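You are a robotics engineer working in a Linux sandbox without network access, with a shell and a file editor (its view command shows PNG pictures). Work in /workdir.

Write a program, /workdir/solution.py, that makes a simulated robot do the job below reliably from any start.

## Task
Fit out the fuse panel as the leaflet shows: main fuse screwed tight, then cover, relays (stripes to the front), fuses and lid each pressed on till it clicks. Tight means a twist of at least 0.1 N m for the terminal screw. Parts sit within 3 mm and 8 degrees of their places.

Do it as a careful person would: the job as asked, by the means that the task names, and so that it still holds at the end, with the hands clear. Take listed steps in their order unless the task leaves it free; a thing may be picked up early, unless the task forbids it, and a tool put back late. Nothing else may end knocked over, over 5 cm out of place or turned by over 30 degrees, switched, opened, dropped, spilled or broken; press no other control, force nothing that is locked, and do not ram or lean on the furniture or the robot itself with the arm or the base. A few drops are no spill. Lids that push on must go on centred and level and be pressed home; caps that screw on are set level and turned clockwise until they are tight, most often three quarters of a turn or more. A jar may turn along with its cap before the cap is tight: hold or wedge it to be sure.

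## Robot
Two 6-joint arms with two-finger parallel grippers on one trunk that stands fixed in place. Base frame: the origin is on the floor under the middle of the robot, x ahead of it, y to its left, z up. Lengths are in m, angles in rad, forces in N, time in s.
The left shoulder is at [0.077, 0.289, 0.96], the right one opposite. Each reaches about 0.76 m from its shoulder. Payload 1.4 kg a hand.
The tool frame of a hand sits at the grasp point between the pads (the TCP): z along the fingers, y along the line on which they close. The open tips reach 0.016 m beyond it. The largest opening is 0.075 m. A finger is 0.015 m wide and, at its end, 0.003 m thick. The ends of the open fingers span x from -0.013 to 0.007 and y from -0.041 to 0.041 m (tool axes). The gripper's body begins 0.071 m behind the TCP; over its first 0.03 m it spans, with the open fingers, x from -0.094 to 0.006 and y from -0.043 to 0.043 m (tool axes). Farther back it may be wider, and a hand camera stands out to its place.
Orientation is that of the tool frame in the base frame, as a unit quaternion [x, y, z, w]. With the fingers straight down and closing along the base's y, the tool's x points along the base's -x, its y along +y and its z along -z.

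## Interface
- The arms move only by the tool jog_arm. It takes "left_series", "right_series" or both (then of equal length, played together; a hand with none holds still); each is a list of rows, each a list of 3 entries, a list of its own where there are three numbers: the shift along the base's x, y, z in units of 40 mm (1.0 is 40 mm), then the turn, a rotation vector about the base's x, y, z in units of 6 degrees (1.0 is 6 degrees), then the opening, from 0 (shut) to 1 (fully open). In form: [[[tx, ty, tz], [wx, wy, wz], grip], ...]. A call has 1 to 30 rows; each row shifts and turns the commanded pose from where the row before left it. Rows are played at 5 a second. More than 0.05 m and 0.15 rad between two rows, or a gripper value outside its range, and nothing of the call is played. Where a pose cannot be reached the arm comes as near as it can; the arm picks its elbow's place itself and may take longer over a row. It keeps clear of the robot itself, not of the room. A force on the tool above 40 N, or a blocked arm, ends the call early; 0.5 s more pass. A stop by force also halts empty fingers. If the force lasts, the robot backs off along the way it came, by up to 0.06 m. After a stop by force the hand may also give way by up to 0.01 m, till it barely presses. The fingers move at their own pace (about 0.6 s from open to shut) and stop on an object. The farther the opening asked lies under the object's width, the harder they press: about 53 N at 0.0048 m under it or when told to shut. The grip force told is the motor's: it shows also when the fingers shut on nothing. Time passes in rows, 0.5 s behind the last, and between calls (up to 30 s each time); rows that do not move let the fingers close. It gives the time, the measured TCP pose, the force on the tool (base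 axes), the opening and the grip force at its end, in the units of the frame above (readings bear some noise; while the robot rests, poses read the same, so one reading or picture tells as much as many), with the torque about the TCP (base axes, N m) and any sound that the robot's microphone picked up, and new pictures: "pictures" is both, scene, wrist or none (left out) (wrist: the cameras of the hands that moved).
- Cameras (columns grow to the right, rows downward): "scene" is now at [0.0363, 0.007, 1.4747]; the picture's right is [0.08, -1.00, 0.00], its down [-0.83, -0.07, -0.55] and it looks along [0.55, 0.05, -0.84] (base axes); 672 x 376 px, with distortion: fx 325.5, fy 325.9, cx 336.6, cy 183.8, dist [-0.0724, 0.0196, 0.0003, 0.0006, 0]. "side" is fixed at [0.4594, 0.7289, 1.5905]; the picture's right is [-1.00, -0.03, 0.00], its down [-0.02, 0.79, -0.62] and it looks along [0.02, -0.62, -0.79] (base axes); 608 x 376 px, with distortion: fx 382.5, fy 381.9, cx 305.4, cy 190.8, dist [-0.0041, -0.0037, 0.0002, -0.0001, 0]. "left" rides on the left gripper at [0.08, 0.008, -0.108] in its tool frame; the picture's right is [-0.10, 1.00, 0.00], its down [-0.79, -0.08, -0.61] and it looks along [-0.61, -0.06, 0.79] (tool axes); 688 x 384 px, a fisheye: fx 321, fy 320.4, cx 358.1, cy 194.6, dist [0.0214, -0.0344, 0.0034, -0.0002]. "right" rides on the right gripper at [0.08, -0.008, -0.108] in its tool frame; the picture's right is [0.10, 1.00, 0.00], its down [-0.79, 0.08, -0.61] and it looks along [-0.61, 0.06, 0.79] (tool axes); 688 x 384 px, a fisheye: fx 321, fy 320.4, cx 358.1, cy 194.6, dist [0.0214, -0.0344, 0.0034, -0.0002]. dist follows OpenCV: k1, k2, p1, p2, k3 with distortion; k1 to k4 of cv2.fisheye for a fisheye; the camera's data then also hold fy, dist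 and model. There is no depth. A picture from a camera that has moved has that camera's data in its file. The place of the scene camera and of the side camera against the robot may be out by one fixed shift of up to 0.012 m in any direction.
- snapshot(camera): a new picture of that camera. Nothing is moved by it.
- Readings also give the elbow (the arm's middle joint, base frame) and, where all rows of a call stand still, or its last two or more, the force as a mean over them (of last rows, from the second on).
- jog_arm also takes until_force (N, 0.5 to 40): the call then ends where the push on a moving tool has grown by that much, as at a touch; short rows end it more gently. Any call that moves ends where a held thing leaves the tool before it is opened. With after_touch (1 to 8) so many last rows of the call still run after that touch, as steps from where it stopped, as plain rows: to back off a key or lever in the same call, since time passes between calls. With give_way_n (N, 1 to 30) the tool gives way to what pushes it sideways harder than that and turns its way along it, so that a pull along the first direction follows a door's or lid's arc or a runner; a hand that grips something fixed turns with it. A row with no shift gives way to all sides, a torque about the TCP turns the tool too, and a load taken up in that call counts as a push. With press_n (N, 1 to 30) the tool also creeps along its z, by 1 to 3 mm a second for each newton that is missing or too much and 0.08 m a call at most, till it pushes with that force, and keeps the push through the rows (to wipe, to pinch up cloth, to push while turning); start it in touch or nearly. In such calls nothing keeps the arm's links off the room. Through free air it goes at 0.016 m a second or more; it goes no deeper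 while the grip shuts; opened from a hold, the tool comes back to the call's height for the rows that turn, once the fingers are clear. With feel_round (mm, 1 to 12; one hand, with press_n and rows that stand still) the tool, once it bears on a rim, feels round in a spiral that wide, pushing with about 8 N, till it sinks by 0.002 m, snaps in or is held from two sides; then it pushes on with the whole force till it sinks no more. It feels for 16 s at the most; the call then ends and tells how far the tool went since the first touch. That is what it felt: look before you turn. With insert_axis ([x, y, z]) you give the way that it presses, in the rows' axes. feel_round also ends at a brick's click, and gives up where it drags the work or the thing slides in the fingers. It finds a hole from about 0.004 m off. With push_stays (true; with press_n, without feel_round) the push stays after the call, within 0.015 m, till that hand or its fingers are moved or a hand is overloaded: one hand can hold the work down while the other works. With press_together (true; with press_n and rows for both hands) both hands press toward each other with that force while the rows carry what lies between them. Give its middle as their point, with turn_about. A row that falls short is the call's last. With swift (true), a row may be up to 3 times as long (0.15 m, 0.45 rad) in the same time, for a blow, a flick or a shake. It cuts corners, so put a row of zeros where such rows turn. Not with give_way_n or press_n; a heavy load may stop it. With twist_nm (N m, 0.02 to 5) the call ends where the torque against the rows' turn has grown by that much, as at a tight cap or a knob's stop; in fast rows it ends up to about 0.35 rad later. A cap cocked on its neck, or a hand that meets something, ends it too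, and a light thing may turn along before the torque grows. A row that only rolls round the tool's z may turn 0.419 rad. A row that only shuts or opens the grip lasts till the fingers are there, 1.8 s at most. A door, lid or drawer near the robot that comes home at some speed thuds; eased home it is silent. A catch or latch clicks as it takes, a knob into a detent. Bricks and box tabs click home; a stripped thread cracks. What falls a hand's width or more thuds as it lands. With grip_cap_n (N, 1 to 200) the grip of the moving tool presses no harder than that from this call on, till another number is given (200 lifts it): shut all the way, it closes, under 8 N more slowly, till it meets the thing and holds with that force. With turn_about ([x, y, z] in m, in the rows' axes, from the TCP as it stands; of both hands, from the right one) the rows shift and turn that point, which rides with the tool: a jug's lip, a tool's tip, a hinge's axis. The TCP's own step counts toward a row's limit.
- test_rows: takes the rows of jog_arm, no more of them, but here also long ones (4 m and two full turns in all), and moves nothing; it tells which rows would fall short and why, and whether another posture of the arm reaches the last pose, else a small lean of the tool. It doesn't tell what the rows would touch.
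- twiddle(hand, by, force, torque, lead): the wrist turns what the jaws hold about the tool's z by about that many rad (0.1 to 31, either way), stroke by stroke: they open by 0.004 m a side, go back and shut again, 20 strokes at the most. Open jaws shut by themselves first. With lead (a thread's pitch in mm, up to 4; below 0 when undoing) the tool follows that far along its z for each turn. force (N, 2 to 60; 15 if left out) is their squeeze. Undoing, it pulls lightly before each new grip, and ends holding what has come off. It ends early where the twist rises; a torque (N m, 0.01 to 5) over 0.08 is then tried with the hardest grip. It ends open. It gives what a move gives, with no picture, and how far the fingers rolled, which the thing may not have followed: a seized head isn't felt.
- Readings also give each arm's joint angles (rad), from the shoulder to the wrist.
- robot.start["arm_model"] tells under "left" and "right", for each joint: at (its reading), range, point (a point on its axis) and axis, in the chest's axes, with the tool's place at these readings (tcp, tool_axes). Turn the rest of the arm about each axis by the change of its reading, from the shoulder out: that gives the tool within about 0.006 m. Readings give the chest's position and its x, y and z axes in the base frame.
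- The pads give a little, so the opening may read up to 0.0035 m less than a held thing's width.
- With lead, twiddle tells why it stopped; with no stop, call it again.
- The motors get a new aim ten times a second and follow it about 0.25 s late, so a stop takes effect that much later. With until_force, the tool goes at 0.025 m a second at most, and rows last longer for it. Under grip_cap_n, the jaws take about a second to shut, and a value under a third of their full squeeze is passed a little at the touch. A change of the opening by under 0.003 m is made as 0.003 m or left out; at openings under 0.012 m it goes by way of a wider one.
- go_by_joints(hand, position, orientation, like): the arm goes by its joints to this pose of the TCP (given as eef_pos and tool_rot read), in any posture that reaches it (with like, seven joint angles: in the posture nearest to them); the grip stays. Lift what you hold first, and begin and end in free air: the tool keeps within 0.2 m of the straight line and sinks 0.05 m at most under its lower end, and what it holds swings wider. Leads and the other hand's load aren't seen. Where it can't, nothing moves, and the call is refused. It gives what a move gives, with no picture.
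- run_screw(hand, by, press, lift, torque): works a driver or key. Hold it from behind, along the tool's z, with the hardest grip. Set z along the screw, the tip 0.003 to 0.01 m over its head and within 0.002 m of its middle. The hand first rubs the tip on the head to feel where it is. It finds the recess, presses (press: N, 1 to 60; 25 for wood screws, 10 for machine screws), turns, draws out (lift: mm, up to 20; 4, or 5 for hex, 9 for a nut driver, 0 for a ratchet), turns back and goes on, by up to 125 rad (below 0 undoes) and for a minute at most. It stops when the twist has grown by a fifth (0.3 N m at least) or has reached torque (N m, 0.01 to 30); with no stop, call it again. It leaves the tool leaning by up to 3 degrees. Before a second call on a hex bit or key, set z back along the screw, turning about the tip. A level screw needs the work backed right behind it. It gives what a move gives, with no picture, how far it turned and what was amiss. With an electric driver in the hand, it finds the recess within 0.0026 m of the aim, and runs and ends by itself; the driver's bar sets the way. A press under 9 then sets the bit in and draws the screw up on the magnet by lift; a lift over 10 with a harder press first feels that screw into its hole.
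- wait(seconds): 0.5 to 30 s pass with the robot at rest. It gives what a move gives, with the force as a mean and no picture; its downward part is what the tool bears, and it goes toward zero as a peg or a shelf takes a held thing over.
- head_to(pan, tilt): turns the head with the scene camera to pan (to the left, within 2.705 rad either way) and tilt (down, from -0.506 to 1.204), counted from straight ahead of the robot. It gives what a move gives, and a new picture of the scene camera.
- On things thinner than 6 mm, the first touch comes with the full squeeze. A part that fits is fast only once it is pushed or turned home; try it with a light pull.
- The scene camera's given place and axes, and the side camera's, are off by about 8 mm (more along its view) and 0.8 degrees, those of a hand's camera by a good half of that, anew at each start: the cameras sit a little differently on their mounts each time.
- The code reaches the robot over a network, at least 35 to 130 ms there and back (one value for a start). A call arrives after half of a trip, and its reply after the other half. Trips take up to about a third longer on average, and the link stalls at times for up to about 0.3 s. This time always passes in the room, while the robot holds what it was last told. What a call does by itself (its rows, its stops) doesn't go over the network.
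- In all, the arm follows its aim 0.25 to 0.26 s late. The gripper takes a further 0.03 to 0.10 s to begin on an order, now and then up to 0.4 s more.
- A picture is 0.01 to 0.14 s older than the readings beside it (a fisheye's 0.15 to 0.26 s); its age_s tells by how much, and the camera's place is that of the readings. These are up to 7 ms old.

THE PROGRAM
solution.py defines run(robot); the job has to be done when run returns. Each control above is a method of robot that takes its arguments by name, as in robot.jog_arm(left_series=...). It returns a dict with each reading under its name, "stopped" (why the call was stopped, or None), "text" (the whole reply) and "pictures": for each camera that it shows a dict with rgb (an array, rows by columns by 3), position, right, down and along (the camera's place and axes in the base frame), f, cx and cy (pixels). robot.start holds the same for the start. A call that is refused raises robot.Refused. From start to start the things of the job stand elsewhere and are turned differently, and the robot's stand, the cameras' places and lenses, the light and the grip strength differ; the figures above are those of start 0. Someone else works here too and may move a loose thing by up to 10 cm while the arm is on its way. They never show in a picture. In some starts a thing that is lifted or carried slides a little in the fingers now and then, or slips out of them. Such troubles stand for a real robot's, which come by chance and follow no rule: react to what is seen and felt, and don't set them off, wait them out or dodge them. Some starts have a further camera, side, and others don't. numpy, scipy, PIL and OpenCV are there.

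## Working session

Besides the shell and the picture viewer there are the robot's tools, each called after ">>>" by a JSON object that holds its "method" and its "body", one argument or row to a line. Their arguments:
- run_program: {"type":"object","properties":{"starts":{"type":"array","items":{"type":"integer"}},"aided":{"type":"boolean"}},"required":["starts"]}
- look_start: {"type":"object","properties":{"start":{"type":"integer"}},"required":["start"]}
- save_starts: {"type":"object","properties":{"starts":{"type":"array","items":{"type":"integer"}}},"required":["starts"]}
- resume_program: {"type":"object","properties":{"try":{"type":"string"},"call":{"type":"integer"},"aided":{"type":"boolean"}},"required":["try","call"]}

Start 0 reads:
t: 0.0
left_eef_pos: [0.3148, 0.1138, 0.9739]
left_tool_rot: [0.001, 1.0, 0.001, 0.002]
left_contact_force: [0.3, 0.2, 0.2]
left_ft_torque: [0.01, 0.0, -0.02]
left_opening: 0.075
left_finger_force: 0.1
left_joint angles: [0.559, 0.305, 0.0, 1.494, 1.339, 1.574, 0.559]
left_elbow: [0.1441, 0.2469, 1.2121]
right_eef_pos: [0.2928, -0.1604, 1.0267]
right_tool_rot: [-0.001, 1.0, 0.003, 0.0]
right_contact_force: [0.1, -0.1, 0.9]
right_ft_torque: [-0.01, -0.04, -0.01]
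right_opening: 0.075
right_finger_force: 0.1
right_joint angles: [0.464, 0.157, 0.0, 1.47, 1.511, 1.566, 0.463]
right_elbow: [0.1148, -0.2721, 1.221]
chest position: [0.0002, -0.0001, 0.9599]
chest axes: [[1.0, 0.0, 0.0], [0.0, 1.0, 0.0], [0.0, 0.0, 1.0]]
head pan, tilt: [0.086, 0.99]
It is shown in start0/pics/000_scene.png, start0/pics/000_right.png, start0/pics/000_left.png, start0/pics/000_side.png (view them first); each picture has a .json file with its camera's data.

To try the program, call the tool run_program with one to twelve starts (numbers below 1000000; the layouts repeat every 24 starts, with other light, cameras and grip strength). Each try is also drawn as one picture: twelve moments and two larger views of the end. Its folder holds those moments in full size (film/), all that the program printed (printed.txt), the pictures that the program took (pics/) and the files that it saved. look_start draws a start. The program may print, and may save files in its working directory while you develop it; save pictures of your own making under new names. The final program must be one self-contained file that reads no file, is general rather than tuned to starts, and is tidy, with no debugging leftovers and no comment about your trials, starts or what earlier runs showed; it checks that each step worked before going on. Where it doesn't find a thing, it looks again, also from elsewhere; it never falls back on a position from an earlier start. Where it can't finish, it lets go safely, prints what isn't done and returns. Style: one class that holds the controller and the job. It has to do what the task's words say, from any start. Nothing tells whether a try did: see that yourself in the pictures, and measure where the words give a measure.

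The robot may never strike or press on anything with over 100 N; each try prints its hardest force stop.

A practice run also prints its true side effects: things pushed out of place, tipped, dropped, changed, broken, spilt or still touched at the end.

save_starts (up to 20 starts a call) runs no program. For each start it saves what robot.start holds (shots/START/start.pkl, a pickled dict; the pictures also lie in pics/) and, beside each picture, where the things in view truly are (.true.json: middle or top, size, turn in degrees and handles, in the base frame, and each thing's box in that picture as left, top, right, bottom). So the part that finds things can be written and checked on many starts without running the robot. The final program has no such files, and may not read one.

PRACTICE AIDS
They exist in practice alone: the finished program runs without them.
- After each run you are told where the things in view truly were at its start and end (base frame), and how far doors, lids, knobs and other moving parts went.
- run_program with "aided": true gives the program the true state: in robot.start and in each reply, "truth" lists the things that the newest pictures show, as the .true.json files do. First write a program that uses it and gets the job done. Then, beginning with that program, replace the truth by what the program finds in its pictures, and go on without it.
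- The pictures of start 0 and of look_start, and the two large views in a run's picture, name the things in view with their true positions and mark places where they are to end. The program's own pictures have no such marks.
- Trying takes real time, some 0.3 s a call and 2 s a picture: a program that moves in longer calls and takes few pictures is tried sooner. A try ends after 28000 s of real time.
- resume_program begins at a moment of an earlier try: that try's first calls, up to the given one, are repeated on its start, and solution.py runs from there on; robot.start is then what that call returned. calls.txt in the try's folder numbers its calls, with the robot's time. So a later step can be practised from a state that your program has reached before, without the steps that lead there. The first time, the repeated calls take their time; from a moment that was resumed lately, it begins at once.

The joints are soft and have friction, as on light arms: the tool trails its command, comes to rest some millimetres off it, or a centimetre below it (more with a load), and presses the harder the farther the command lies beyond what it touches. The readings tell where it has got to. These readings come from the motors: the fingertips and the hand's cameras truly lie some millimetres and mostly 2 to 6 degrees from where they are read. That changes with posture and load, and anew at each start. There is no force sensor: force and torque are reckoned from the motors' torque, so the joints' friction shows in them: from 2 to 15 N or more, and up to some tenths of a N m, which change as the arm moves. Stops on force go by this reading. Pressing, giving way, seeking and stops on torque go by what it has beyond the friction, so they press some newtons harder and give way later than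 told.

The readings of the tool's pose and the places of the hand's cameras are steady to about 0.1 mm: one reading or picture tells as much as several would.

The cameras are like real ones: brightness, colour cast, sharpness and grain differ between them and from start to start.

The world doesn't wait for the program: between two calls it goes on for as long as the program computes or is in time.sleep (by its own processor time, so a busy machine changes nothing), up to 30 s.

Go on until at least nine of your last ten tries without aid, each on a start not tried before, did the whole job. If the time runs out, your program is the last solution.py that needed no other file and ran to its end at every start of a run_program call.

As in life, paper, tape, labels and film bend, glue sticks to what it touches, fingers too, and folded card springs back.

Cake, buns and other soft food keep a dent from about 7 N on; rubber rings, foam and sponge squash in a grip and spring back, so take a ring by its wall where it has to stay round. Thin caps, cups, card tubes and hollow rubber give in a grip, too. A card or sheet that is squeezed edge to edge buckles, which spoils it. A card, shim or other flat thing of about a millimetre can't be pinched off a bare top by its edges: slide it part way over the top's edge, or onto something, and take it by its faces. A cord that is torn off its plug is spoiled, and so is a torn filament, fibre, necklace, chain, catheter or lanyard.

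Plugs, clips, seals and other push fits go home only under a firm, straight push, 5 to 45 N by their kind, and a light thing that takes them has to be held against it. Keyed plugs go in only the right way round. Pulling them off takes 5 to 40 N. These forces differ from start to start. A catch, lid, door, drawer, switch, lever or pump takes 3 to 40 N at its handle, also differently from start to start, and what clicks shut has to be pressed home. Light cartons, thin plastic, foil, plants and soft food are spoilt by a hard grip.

```bash
cd /workdir; ls -laR . | head -60; for f in start0/pics/*.json; do echo $f; cat $f; echo; done; nproc; free -g; python3 -V; pip list 2>/dev/null
```

```text
.:
total 16
drwxr-xr-x  4 agent agent 4096 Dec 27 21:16 .
drwxr-xr-x 22 root  root  4096 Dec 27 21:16 ..
drwxr-xr-x  2 agent agent 4096 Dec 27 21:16 pics
drwxr-xr-x  3 agent agent 4096 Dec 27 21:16 start0

./pics:
total 8
drwxr-xr-x 2 agent agent 4096 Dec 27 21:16 .
drwxr-xr-x 4 agent agent 4096 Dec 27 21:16 ..

./start0:
total 12
drwxr-xr-x 3 agent agent 4096 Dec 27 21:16 .
drwxr-xr-x 4 agent agent 4096 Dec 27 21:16 ..
drwxr-xr-x 2 agent agent 4096 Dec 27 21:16 pics

./start0/pics:
total 1428
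drwxr-xr-x 2 agent agent   4096 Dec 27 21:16 .
drwxr-xr-x 3 agent agent   4096 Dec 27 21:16 ..
-rw-r--r-- 1 agent agent    274 Jan  1  1970 000_left.json
-rw-r--r-- 1 agent agent 410301 Jan  1  1970 000_left.png
-rw-r--r-- 1 agent agent    274 Jan  1  1970 000_right.json
-rw-r--r-- 1 agent agent 335940 Jan  1  1970 000_right.png
-rw-r--r-- 1 agent agent    274 Jan  1  1970 000_scene.json
-rw-r--r-- 1 agent agent 346857 Jan  1  1970 000_scene.png
-rw-r--r-- 1 agent agent    278 Jan  1  1970 000_side.json
-rw-r--r-- 1 agent agent 332707 Jan  1  1970 000_side.png
start0/pics/000_left.json
{"position": [0.2343, 0.122, 1.0798], "right": [0.0985, 0.9951, 0.0035], "down": [0.7844, -0.0798, 0.6152], "along": [0.6123, -0.058, -0.7884], "f": 321.0, "cx": 358.1, "cy": 194.6, "fy": 320.4, "dist": [0.0214, -0.0344, 0.0034, -0.0002], "model": "fisheye", "age_s": 0.249}
start0/pics/000_right.json
{"position": [0.2123, -0.1692, 1.134], "right": [-0.0994, 0.995, 0.0065], "down": [0.7862, 0.0746, 0.6133], "along": [0.6099, 0.0661, -0.7898], "f": 321.0, "cx": 358.1, "cy": 194.6, "fy": 320.4, "dist": [0.0214, -0.0344, 0.0034, -0.0002], "model": "fisheye", "age_s": 0.211}
start0/pics/000_scene.json
{"position": [0.0363, 0.007, 1.4747], "right": [0.0849, -0.9964, 0.0], "down": [-0.8331, -0.071, -0.5485], "along": [0.5465, 0.0466, -0.8362], "f": 325.5, "cx": 336.6, "cy": 183.8, "fy": 325.9, "dist": [-0.0724, 0.0196, 0.0003, 0.0006, 0], "model": "radial", "age_s": 0.024}
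start0/pics/000_side.json
{"position": [0.4594, 0.7289, 1.5905], "right": [-0.9995, -0.0314, 0.0], "down": [-0.0247, 0.7856, -0.6183], "along": [0.0194, -0.618, -0.7859], "f": 382.5, "cx": 305.4, "cy": 190.8, "fy": 381.9, "dist": [-0.0041, -0.0037, 0.0002, -0.0001, 0], "model": "radial", "age_s": 0.025}
2
               total        used        free      shared  buff/cache   available
Mem:               3           0           3           0           0           3
Swap:              0           0           0
Python 3.13.15
```

View /workdir/start0/pics/000_scene.png

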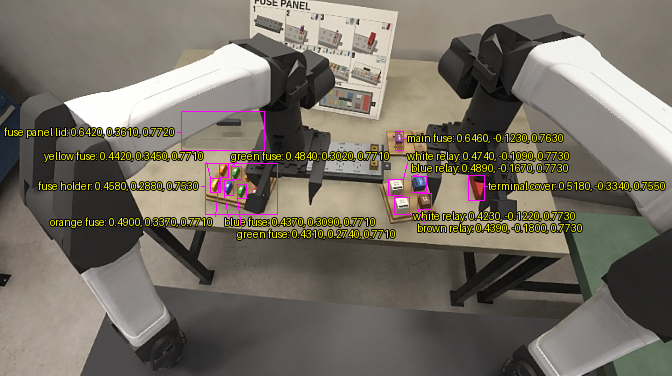

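View /workdir/start0/pics/000_right.png

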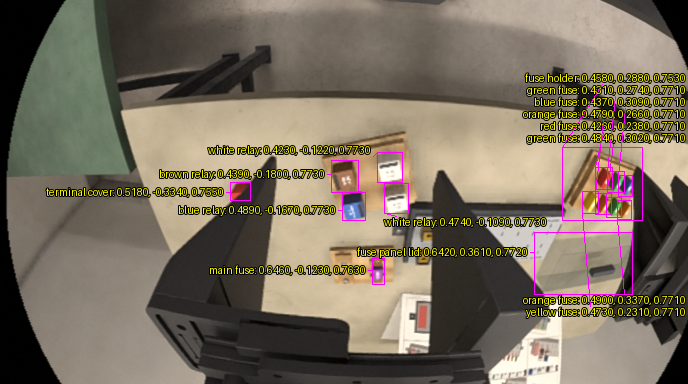

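View /workdir/start0/pics/000_left.png

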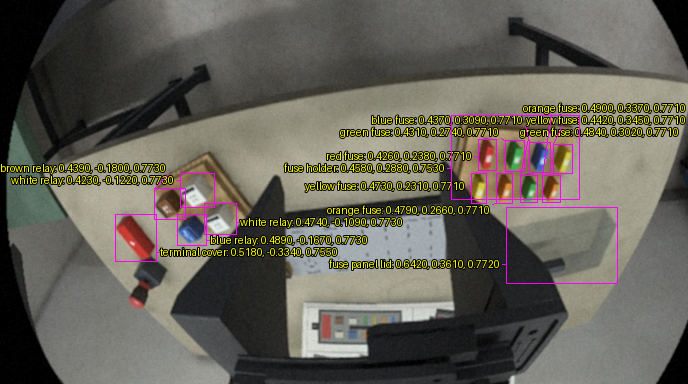

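View /workdir/start0/pics/000_side.png

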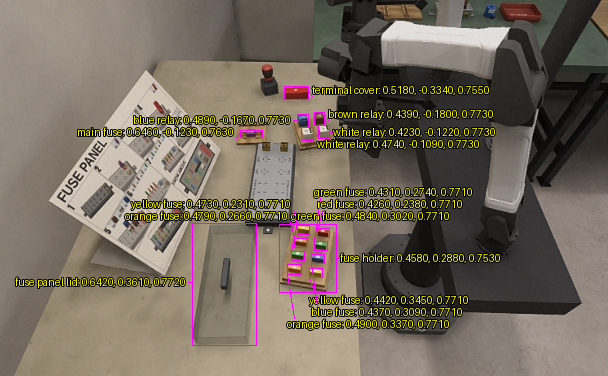

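>>> {"method": "save_starts", "body": {
  "starts": [0,1,2,3,4,5,6,7,8,9,10,11]
}}

```text
shots/0: start.pkl, pics/000_scene.true.json, pics/000_right.true.json, pics/000_left.true.json, pics/000_side.true.json
shots/1: start.pkl, pics/000_scene.true.json, pics/000_right.true.json, pics/000_left.true.json, pics/000_side.true.json
shots/2: start.pkl, pics/000_scene.true.json, pics/000_right.true.json, pics/000_left.true.json, pics/000_side.true.json
shots/3: start.pkl, pics/000_scene.true.json, pics/000_right.true.json, pics/000_left.true.json, pics/000_side.true.json
shots/4: start.pkl, pics/000_scene.true.json, pics/000_right.true.json, pics/000_left.true.json, pics/000_side.true.json
shots/5: start.pkl, pics/000_scene.true.json, pics/000_right.true.json, pics/000_left.true.json, pics/000_side.true.json
shots/6: start.pkl, pics/000_scene.true.json, pics/000_right.true.json, pics/000_left.true.json, pics/000_side.true.json
shots/7: start.pkl, pics/000_scene.true.json, pics/000_right.true.json, pics/000_left.true.json, pics/000_side.true.json
shots/8: start.pkl, pics/000_scene.true.json, pics/000_right.true.json, pics/000_left.true.json, pics/000_side.true.json
shots/9: start.pkl, pics/000_scene.true.json, pics/000_right.true.json, pics/000_left.true.json, pics/000_side.true.json
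shots/10: start.pkl, pics/000_scene.true.json, pics/000_right.true.json, pics/000_left.true.json, pics/000_side.true.json
shots/11: start.pkl, pics/000_scene.true.json, pics/000_right.true.json, pics/000_left.true.json, pics/000_side.true.json
```

```bash
cd /workdir; python3 -c "
import numpy, scipy, cv2, PIL
print(numpy.__version__, scipy.__version__, cv2.__version__, PIL.__version__)"; which gcc g++ cc; python3 -c "import matplotlib; print(matplotlib.__version__)"; python3 -c "import sklearn"; python3 -c "import torch"; python3 -c "import mujoco"
```

```text
2.3.5 1.16.1 4.12.0 12.3.0which: no gcc in (/usr/local/sbin:/usr/local/bin:/usr/sbin:/usr/bin:/sbin:/bin)
which: no g++ in (/usr/local/sbin:/usr/local/bin:/usr/sbin:/usr/bin:/sbin:/bin)
which: no cc in (/usr/local/sbin:/usr/local/bin:/usr/sbin:/usr/bin:/sbin:/bin)
Traceback (most recent call last):
  File "<string>", line 1, in <module>
    import matplotlib; print(matplotlib.__version__)
    ^^^^^^^^^^^^^^^^^
ModuleNotFoundError: No module named 'matplotlib'
Traceback (most recent call last):
  File "<string>", line 1, in <module>
    import sklearn
ModuleNotFoundError: No module named 'sklearn'
Traceback (most recent call last):
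  File "<string>", line 1, in <module>
    import torch
ModuleNotFoundError: No module named 'torch'
```

```bash
cd /workdir; ls -R shots/0; for f in shots/0/pics/*.true.json; do echo $f; cat $f; echo; done; python3 -c "
import pickle
d=pickle.load(open('shots/0/start.pkl','rb'))
for k,v in d.items():
    if k=='pictures':
        for c,p in v.items(): print(c,{a:(b if a!='rgb' else b.shape) for a,b in p.items()})
    else: print(k,repr(v))
"
```

```text
shots/0:
pics
start.pkl

shots/0/pics:
000_left.json
000_left.png
000_left.true.json
000_right.json
000_right.png
000_right.true.json
000_scene.json
000_scene.png
000_scene.true.json
000_side.json
000_side.png
000_side.true.json
shots/0/pics/000_left.true.json
{"time_s": 0.0, "things": [{"name": "main fuse", "centre": [0.646, -0.123, 0.763], "size": [0.019, 0.068, 0.015], "yaw": -85.0, "tilt": 0, "foot_top_z": [0.756, 0.771]}, {"name": "green fuse", "centre": [0.484, 0.302, 0.771], "size": [0.009, 0.029, 0.034], "yaw": -99.0, "tilt": 0, "foot_top_z": [0.753, 0.788], "box": [520, 175, 537, 202]}, {"name": "yellow fuse", "centre": [0.442, 0.345, 0.771], "size": [0.009, 0.029, 0.034], "yaw": -99.0, "tilt": 0, "foot_top_z": [0.753, 0.788], "box": [553, 144, 572, 173]}, {"name": "red fuse", "centre": [0.426, 0.238, 0.771], "size": [0.009, 0.029, 0.034], "yaw": -99.0, "tilt": 0, "foot_top_z": [0.753, 0.788], "box": [478, 139, 496, 170]}, {"name": "orange fuse", "centre": [0.479, 0.266, 0.771], "size": [0.009, 0.029, 0.034], "yaw": -99.0, "tilt": 0, "foot_top_z": [0.753, 0.788], "box": [496, 173, 512, 203]}, {"name": "blue fuse", "centre": [0.437, 0.309, 0.771], "size": [0.009, 0.029, 0.034], "yaw": -99.0, "tilt": 0, "foot_top_z": [0.753, 0.788], "box": [529, 142, 550, 172]}, {"name": "orange fuse", "centre": [0.49, 0.337, 0.771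], "size": [0.009, 0.029, 0.034], "yaw": -99.0, "tilt": 0, "foot_top_z": [0.753, 0.788], "box": [542, 175, 560, 202]}, {"name": "yellow fuse", "centre": [0.473, 0.231, 0.771], "size": [0.009, 0.029, 0.034], "yaw": -99.0, "tilt": 0, "foot_top_z": [0.753, 0.788], "box": [471, 173, 486, 203]}, {"name": "green fuse", "centre": [0.431, 0.274, 0.771], "size": [0.009, 0.029, 0.034], "yaw": -99.0, "tilt": 0, "foot_top_z": [0.753, 0.788], "box": [505, 140, 524, 171]}, {"name": "blue relay", "centre": [0.489, -0.167, 0.773], "size": [0.028, 0.028, 0.037], "yaw": -165.0, "tilt": 0, "foot_top_z": [0.755, 0.792], "box": [177, 214, 206, 245]}, {"name": "white relay", "centre": [0.423, -0.122, 0.773], "size": [0.028, 0.028, 0.037], "yaw": -75.0, "tilt": 0, "foot_top_z": [0.755, 0.792], "box": [180, 173, 214, 207]}, {"name": "white relay", "centre": [0.474, -0.109, 0.773], "size": [0.028, 0.028, 0.037], "yaw": -75.0, "tilt": 0, "foot_top_z": [0.755, 0.792], "box": [204, 203, 236, 234]}, {"name": "brown relay", "centre": [0.439, -0.18, 0.773], "size": [0.028, 0.028, 0.037], "yaw": 15.0, "tilt": 0, "foot_top_z": [0.755, 0.792], "box": [154, 188, 185, 219]}, {"name": "terminal cover", "centre": [0.518, -0.334, 0.755], "size": [0.029, 0.081, 0.03], "yaw": -84.0, "tilt": 0, "foot_top_z": [0.74, 0.769], "box": [115, 214, 156, 261]}, {"name": "fuse panel lid", "centre": [0.642, 0.361, 0.772], "size": [0.275, 0.111, 0.064], "yaw": -87.0, "tilt": 0, "foot_top_z": [0.74, 0.804], "box": [506, 207, 617, 283]}, {"name": "fuse holder", "centre": [0.458, 0.288, 0.753], "size": [0.16, 0.11, 0.026], "yaw": -99.0, "tilt": 0, "foot_top_z": [0.74, 0.766], "box": [451, 115, 579, 199]}]}
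shots/0/pics/000_right.true.json
{"time_s": 0.0, "things": [{"name": "main fuse", "centre": [0.646, -0.123, 0.763], "size": [0.019, 0.068, 0.015], "yaw": -85.0, "tilt": 0, "foot_top_z": [0.756, 0.771], "box": [372, 258, 384, 284]}, {"name": "green fuse", "centre": [0.484, 0.302, 0.771], "size": [0.009, 0.029, 0.034], "yaw": -99.0, "tilt": 0, "foot_top_z": [0.753, 0.788], "box": [606, 197, 621, 217]}, {"name": "yellow fuse", "centre": [0.442, 0.345, 0.771], "size": [0.009, 0.029, 0.034], "yaw": -99.0, "tilt": 0, "foot_top_z": [0.753, 0.788]}, {"name": "red fuse", "centre": [0.426, 0.238, 0.771], "size": [0.009, 0.029, 0.034], "yaw": -99.0, "tilt": 0, "foot_top_z": [0.753, 0.788], "box": [595, 167, 612, 189]}, {"name": "orange fuse", "centre": [0.479, 0.266, 0.771], "size": [0.009, 0.029, 0.034], "yaw": -99.0, "tilt": 0, "foot_top_z": [0.753, 0.788], "box": [595, 193, 611, 214]}, {"name": "blue fuse", "centre": [0.437, 0.309, 0.771], "size": [0.009, 0.029, 0.034], "yaw": -99.0, "tilt": 0, "foot_top_z": [0.753, 0.788], "box": [618, 175, 632, 196]}, {"name": "orange fuse", "centre": [0.49, 0.337, 0.771], "size": [0.009, 0.029, 0.034], "yaw": -99.0, "tilt": 0, "foot_top_z": [0.753, 0.788], "box": [617, 200, 631, 219]}, {"name": "yellow fuse", "centre": [0.473, 0.231, 0.771], "size": [0.009, 0.029, 0.034], "yaw": -99.0, "tilt": 0, "foot_top_z": [0.753, 0.788], "box": [582, 191, 598, 213]}, {"name": "green fuse", "centre": [0.431, 0.274, 0.771], "size": [0.009, 0.029, 0.034], "yaw": -99.0, "tilt": 0, "foot_top_z": [0.753, 0.788], "box": [607, 171, 624, 192]}, {"name": "blue relay", "centre": [0.489, -0.167, 0.773], "size": [0.028, 0.028, 0.037], "yaw": -165.0, "tilt": 0, "foot_top_z": [0.755, 0.792], "box": [342, 192, 365, 220]}, {"name": "white relay", "centre": [0.423, -0.122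, 0.773], "size": [0.028, 0.028, 0.037], "yaw": -75.0, "tilt": 0, "foot_top_z": [0.755, 0.792], "box": [377, 152, 402, 182]}, {"name": "white relay", "centre": [0.474, -0.109, 0.773], "size": [0.028, 0.028, 0.037], "yaw": -75.0, "tilt": 0, "foot_top_z": [0.755, 0.792], "box": [384, 183, 408, 213]}, {"name": "brown relay", "centre": [0.439, -0.18, 0.773], "size": [0.028, 0.028, 0.037], "yaw": 15.0, "tilt": 0, "foot_top_z": [0.755, 0.792], "box": [331, 160, 358, 192]}, {"name": "terminal cover", "centre": [0.518, -0.334, 0.755], "size": [0.029, 0.081, 0.03], "yaw": -84.0, "tilt": 0, "foot_top_z": [0.74, 0.769], "box": [230, 182, 250, 200]}, {"name": "fuse panel lid", "centre": [0.642, 0.361, 0.772], "size": [0.275, 0.111, 0.064], "yaw": -87.0, "tilt": 0, "foot_top_z": [0.74, 0.804], "box": [534, 232, 632, 294]}, {"name": "fuse holder", "centre": [0.458, 0.288, 0.753], "size": [0.16, 0.11, 0.026], "yaw": -99.0, "tilt": 0, "foot_top_z": [0.74, 0.766], "box": [562, 147, 642, 220]}]}
shots/0/pics/000_scene.true.json
{"time_s": 0.0, "things": [{"name": "main fuse", "centre": [0.646, -0.123, 0.763], "size": [0.019, 0.068, 0.015], "yaw": -85.0, "tilt": 0, "foot_top_z": [0.756, 0.771], "box": [395, 131, 403, 150]}, {"name": "green fuse", "centre": [0.484, 0.302, 0.771], "size": [0.009, 0.029, 0.034], "yaw": -99.0, "tilt": 0, "foot_top_z": [0.753, 0.788], "box": [231, 166, 241, 179]}, {"name": "yellow fuse", "centre": [0.442, 0.345, 0.771], "size": [0.009, 0.029, 0.034], "yaw": -99.0, "tilt": 0, "foot_top_z": [0.753, 0.788], "box": [210, 178, 220, 192]}, {"name": "red fuse", "centre": [0.426, 0.238, 0.771], "size": [0.009, 0.029, 0.034], "yaw": -99.0, "tilt": 0, "foot_top_z": [0.753, 0.788]}, {"name": "orange fuse", "centre": [0.479, 0.266, 0.771], "size": [0.009, 0.029, 0.034], "yaw":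 -99.0, "tilt": 0, "foot_top_z": [0.753, 0.788]}, {"name": "blue fuse", "centre": [0.437, 0.309, 0.771], "size": [0.009, 0.029, 0.034], "yaw": -99.0, "tilt": 0, "foot_top_z": [0.753, 0.788], "box": [224, 180, 233, 195]}, {"name": "orange fuse", "centre": [0.49, 0.337, 0.771], "size": [0.009, 0.029, 0.034], "yaw": -99.0, "tilt": 0, "foot_top_z": [0.753, 0.788], "box": [219, 163, 228, 177]}, {"name": "yellow fuse", "centre": [0.473, 0.231, 0.771], "size": [0.009, 0.029, 0.034], "yaw": -99.0, "tilt": 0, "foot_top_z": [0.753, 0.788]}, {"name": "green fuse", "centre": [0.431, 0.274, 0.771], "size": [0.009, 0.029, 0.034], "yaw": -99.0, "tilt": 0, "foot_top_z": [0.753, 0.788], "box": [237, 184, 246, 198]}, {"name": "blue relay", "centre": [0.489, -0.167, 0.773], "size": [0.028, 0.028, 0.037], "yaw": -165.0, "tilt": 0, "foot_top_z": [0.755, 0.792], "box": [411, 176, 426, 192]}, {"name": "white relay", "centre": [0.423, -0.122, 0.773], "size": [0.028, 0.028, 0.037], "yaw": -75.0, "tilt": 0, "foot_top_z": [0.755, 0.792], "box": [394, 197, 409, 214]}, {"name": "white relay", "centre": [0.474, -0.109, 0.773], "size": [0.028, 0.028, 0.037], "yaw": -75.0, "tilt": 0, "foot_top_z": [0.755, 0.792], "box": [388, 179, 403, 195]}, {"name": "brown relay", "centre": [0.439, -0.18, 0.773], "size": [0.028, 0.028, 0.037], "yaw": 15.0, "tilt": 0, "foot_top_z": [0.755, 0.792], "box": [417, 193, 431, 209]}, {"name": "terminal cover", "centre": [0.518, -0.334, 0.755], "size": [0.029, 0.081, 0.03], "yaw": -84.0, "tilt": 0, "foot_top_z": [0.74, 0.769], "box": [468, 175, 484, 200]}, {"name": "fuse panel lid", "centre": [0.642, 0.361, 0.772], "size": [0.275, 0.111, 0.064], "yaw": -87.0, "tilt": 0, "foot_top_z": [0.74, 0.804], "box": [181, 111, 264, 150]}, {"name": "fuse holder", "centre": [0.458, 0.288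, 0.753], "size": [0.16, 0.11, 0.026], "yaw": -99.0, "tilt": 0, "foot_top_z": [0.74, 0.766], "box": [205, 163, 277, 214]}]}
shots/0/pics/000_side.true.json
{"time_s": 0.0, "things": [{"name": "main fuse", "centre": [0.646, -0.123, 0.763], "size": [0.019, 0.068, 0.015], "yaw": -85.0, "tilt": 0, "foot_top_z": [0.756, 0.771], "box": [240, 130, 262, 137]}, {"name": "green fuse", "centre": [0.484, 0.302, 0.771], "size": [0.009, 0.029, 0.034], "yaw": -99.0, "tilt": 0, "foot_top_z": [0.753, 0.788], "box": [291, 251, 304, 260]}, {"name": "yellow fuse", "centre": [0.442, 0.345, 0.771], "size": [0.009, 0.029, 0.034], "yaw": -99.0, "tilt": 0, "foot_top_z": [0.753, 0.788], "box": [309, 268, 322, 277]}, {"name": "red fuse", "centre": [0.426, 0.238, 0.771], "size": [0.009, 0.029, 0.034], "yaw": -99.0, "tilt": 0, "foot_top_z": [0.753, 0.788], "box": [317, 228, 329, 237]}, {"name": "orange fuse", "centre": [0.479, 0.266, 0.771], "size": [0.009, 0.029, 0.034], "yaw": -99.0, "tilt": 0, "foot_top_z": [0.753, 0.788], "box": [294, 238, 307, 247]}, {"name": "blue fuse", "centre": [0.437, 0.309, 0.771], "size": [0.009, 0.029, 0.034], "yaw": -99.0, "tilt": 0, "foot_top_z": [0.753, 0.788], "box": [311, 254, 324, 263]}, {"name": "orange fuse", "centre": [0.49, 0.337, 0.771], "size": [0.009, 0.029, 0.034], "yaw": -99.0, "tilt": 0, "foot_top_z": [0.753, 0.788], "box": [287, 264, 301, 274]}, {"name": "yellow fuse", "centre": [0.473, 0.231, 0.771], "size": [0.009, 0.029, 0.034], "yaw": -99.0, "tilt": 0, "foot_top_z": [0.753, 0.788], "box": [297, 225, 309, 234]}, {"name": "green fuse", "centre": [0.431, 0.274, 0.771], "size": [0.009, 0.029, 0.034], "yaw": -99.0, "tilt": 0, "foot_top_z": [0.753, 0.788], "box": [314, 241, 327, 250]}, {"name": "blue relay", "centre": [0.489, -0.167, 0.773], "size": [0.028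, 0.028, 0.037], "yaw": -165.0, "tilt": 0, "foot_top_z": [0.755, 0.792], "box": [297, 114, 308, 127]}, {"name": "white relay", "centre": [0.423, -0.122, 0.773], "size": [0.028, 0.028, 0.037], "yaw": -75.0, "tilt": 0, "foot_top_z": [0.755, 0.792], "box": [318, 125, 329, 138]}, {"name": "white relay", "centre": [0.474, -0.109, 0.773], "size": [0.028, 0.028, 0.037], "yaw": -75.0, "tilt": 0, "foot_top_z": [0.755, 0.792], "box": [301, 127, 313, 140]}, {"name": "brown relay", "centre": [0.439, -0.18, 0.773], "size": [0.028, 0.028, 0.037], "yaw": 15.0, "tilt": 0, "foot_top_z": [0.755, 0.792], "box": [314, 112, 324, 125]}, {"name": "terminal cover", "centre": [0.518, -0.334, 0.755], "size": [0.029, 0.081, 0.03], "yaw": -84.0, "tilt": 0, "foot_top_z": [0.74, 0.769], "box": [284, 86, 308, 99]}, {"name": "fuse panel lid", "centre": [0.642, 0.361, 0.772], "size": [0.275, 0.111, 0.064], "yaw": -87.0, "tilt": 0, "foot_top_z": [0.74, 0.804], "box": [192, 223, 256, 345]}, {"name": "fuse holder", "centre": [0.458, 0.288, 0.753], "size": [0.16, 0.11, 0.026], "yaw": -99.0, "tilt": 0, "foot_top_z": [0.74, 0.766], "box": [279, 224, 336, 292]}]}
stopped None
text 't: 0.0\nleft_eef_pos: [0.3148, 0.1138, 0.9739]\nleft_tool_rot: [0.001, 1.0, 0.001, 0.002]\nleft_contact_force: [0.3, 0.2, 0.2]\nleft_ft_torque: [0.01, 0.0, -0.02]\nleft_opening: 0.075\nleft_finger_force: 0.1\nleft_joint angles: [0.559, 0.305, 0.0, 1.494, 1.339, 1.574, 0.559]\nleft_elbow: [0.1441, 0.2469, 1.2121]\nright_eef_pos: [0.2928, -0.1604, 1.0267]\nright_tool_rot: [-0.001, 1.0, 0.003, 0.0]\nright_contact_force: [0.1, -0.1, 0.9]\nright_ft_torque: [-0.01, -0.04, -0.01]\nright_opening: 0.075\nright_finger_force: 0.1\nright_joint angles: [0.464, 0.157, 0.0, 1.47, 1.511, 1.566, 0.463]\nright_elbow: [0.1148, -0.2721, 1.221]\nchest position: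 [0.0002, -0.0001, 0.9599]\nchest axes: [[1.0, 0.0, 0.0], [0.0, 1.0, 0.0], [0.0, 0.0, 1.0]]\nhead pan, tilt: [0.086, 0.99]'
t 0.0
left_eef_pos [0.3148, 0.1138, 0.9739]
left_tool_rot [0.001, 1.0, 0.001, 0.002]
left_contact_force [0.3, 0.2, 0.2]
left_ft_torque [0.01, 0.0, -0.02]
left_opening 0.075
left_finger_force 0.1
left_joint angles [0.559, 0.305, 0.0, 1.494, 1.339, 1.574, 0.559]
left_elbow [0.1441, 0.2469, 1.2121]
right_eef_pos [0.2928, -0.1604, 1.0267]
right_tool_rot [-0.001, 1.0, 0.003, 0.0]
right_contact_force [0.1, -0.1, 0.9]
right_ft_torque [-0.01, -0.04, -0.01]
right_opening 0.075
right_finger_force 0.1
right_joint angles [0.464, 0.157, 0.0, 1.47, 1.511, 1.566, 0.463]
right_elbow [0.1148, -0.2721, 1.221]
chest position [0.0002, -0.0001, 0.9599]
chest axes [[1.0, 0.0, 0.0], [0.0, 1.0, 0.0], [0.0, 0.0, 1.0]]
head pan, tilt [0.086, 0.99]
scene {'position': array([0.0363, 0.007 , 1.4747]), 'right': array([ 0.0849, -0.9964,  0.    ]), 'down': array([-0.8331, -0.071 , -0.5485]), 'along': array([ 0.5465,  0.0466, -0.8362]), 'f': 325.5, 'cx': 336.6, 'cy': 183.8, 'fy': 325.9, 'dist': array([-0.0724,  0.0196,  0.0003,  0.0006,  0.    ]), 'model': 'radial', 'age_s': 0.024, 'rgb': (376, 672, 3)}
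right {'position': array([ 0.2123, -0.1692,  1.134 ]), 'right': array([-0.0994,  0.995 ,  0.0065]), 'down': array([0.7862, 0.0746, 0.6133]), 'along': array([ 0.6099,  0.0661, -0.7898]), 'f': 321.0, 'cx': 358.1, 'cy': 194.6, 'fy': 320.4, 'dist': array([ 0.0214, -0.0344,  0.0034, -0.0002]), 'model': 'fisheye', 'age_s': 0.211, 'rgb': (384, 688, 3)}
left {'position': array([0.2343, 0.122 , 1.0798]), 'right': array([0.0985, 0.9951, 0.0035]), 'down': array([ 0.7844, -0.0798,  0.6152]), 'along': array([ 0.6123, -0.058 , -0.7884]), 'f': 321.0, 'cx': 358.1, 'cy': 194.6, 'fy': 320.4, 'dist': array([ 0.0214, -0.0344,  0.0034, -0.0002]), 'model': 'fisheye', 'age_s': 0.249, 'rgb': (384, 688, 3)}
side {'position': array([0.4594, 0.7289, 1.5905]), 'right': array([-0.9995, -0.0314,  0.    ]), 'down': array([-0.0247,  0.7856, -0.6183]), 'along': array([ 0.0194, -0.618 , -0.7859]), 'f': 382.5, 'cx': 305.4, 'cy': 190.8, 'fy': 381.9, 'dist': array([-0.0041, -0.0037,  0.0002, -0.0001,  0.    ]), 'model': 'radial', 'age_s': 0.025, 'rgb': (376, 608, 3)}
arm_model {'left': {'at': [0.55868, 0.30508, 0.0, 1.49487, 1.33954, 1.57429, 0.55781], 'range': [[-2.58309, 3.01942], [-1.53589, 2.05949], [0.0, 0.0], [0.03491, 3.05433], [-1.53589, 1.53589], [0.03491, 3.10669], [-2.05949, 2.05949]], 'point': [[0.06, 0.3, -0.0409], [0.0769, 0.2894, 0.0], [0.0769, 0.2894, 0.0], [0.1442, 0.2473, 0.2518], [0.3581, 0.1136, 0.2546], [0.3917, 0.0926, 0.1807], [0.3583, 0.1136, 0.1453]], 'axis': [[0.0, 0.0, -1.0], [0.5301, 0.8479, 0.0], [0.0, 0.0, 0.0], [0.5301, 0.8479, 0.0], [0.5301, 0.8479, 0.0], [0.8479, -0.5301, 0.0022], [-0.0037, -0.0018, 1.0]], 'slides': [False, False, False, False, False, False, False], 'tcp': [0.3148, 0.1139, 0.0141], 'tool_axes': [[-1.0, 0.001, -0.0037], [0.001, 1.0, 0.0018], [0.0037, 0.0018,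 -1.0]]}, 'right': {'at': [0.46478, 0.1576, 0.0, 1.46922, 1.5118, 1.56591, 0.46269], 'range': [[-2.58309, 3.01942], [-1.53589, 2.05949], [0.0, 0.0], [0.03491, 3.05433], [-1.53589, 1.53589], [0.03491, 3.10669], [-2.05949, 2.05949]], 'point': [[0.06, -0.3, -0.0409], [0.0779, -0.291, 0.0], [0.0779, -0.291, 0.0], [0.1149, -0.2724, 0.2607], [0.3366, -0.1613, 0.3069], [0.3721, -0.1435, 0.233], [0.3368, -0.161, 0.1976]], 'axis': [[0.0, 0.0, 1.0], [-0.4482, 0.8939, 0.0], [0.0, 0.0, 0.0], [-0.4482, 0.8939, 0.0], [-0.4482, 0.8939, 0.0], [-0.8939, -0.4482, -0.003], [0.0005, 0.0056, -1.0]], 'slides': [False, False, False, False, False, False, False], 'tcp': [0.2929, -0.1604, 0.0666], 'tool_axes': [[-1.0, -0.0021, -0.0005], [-0.0021, 1.0, 0.0056], [0.0005, 0.0056, -1.0]]}}
```

>>> {"method": "save_starts", "body": {
  "starts": [12,13,14,15,16,17,18,19,20,21,22,23]
}}

```text
shots/12: start.pkl, pics/000_scene.true.json, pics/000_right.true.json, pics/000_left.true.json, pics/000_side.true.json
shots/13: start.pkl, pics/000_scene.true.json, pics/000_right.true.json, pics/000_left.true.json, pics/000_side.true.json
shots/14: start.pkl, pics/000_scene.true.json, pics/000_right.true.json, pics/000_left.true.json, pics/000_side.true.json
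shots/15: start.pkl, pics/000_scene.true.json, pics/000_right.true.json, pics/000_left.true.json, pics/000_side.true.json
shots/16: start.pkl, pics/000_scene.true.json, pics/000_right.true.json, pics/000_left.true.json, pics/000_side.true.json
shots/17: start.pkl, pics/000_scene.true.json, pics/000_right.true.json, pics/000_left.true.json, pics/000_side.true.json
shots/18: start.pkl, pics/000_scene.true.json, pics/000_right.true.json, pics/000_left.true.json, pics/000_side.true.json
shots/19: start.pkl, pics/000_scene.true.json, pics/000_right.true.json, pics/000_left.true.json, pics/000_side.true.json
shots/20: start.pkl, pics/000_scene.true.json, pics/000_right.true.json, pics/000_left.true.json, pics/000_side.true.json
shots/21: start.pkl, pics/000_scene.true.json, pics/000_right.true.json, pics/000_left.true.json, pics/000_side.true.json
shots/22: start.pkl, pics/000_scene.true.json, pics/000_right.true.json, pics/000_left.true.json, pics/000_side.true.json
shots/23: start.pkl, pics/000_scene.true.json, pics/000_right.true.json, pics/000_left.true.json, pics/000_side.true.json
```

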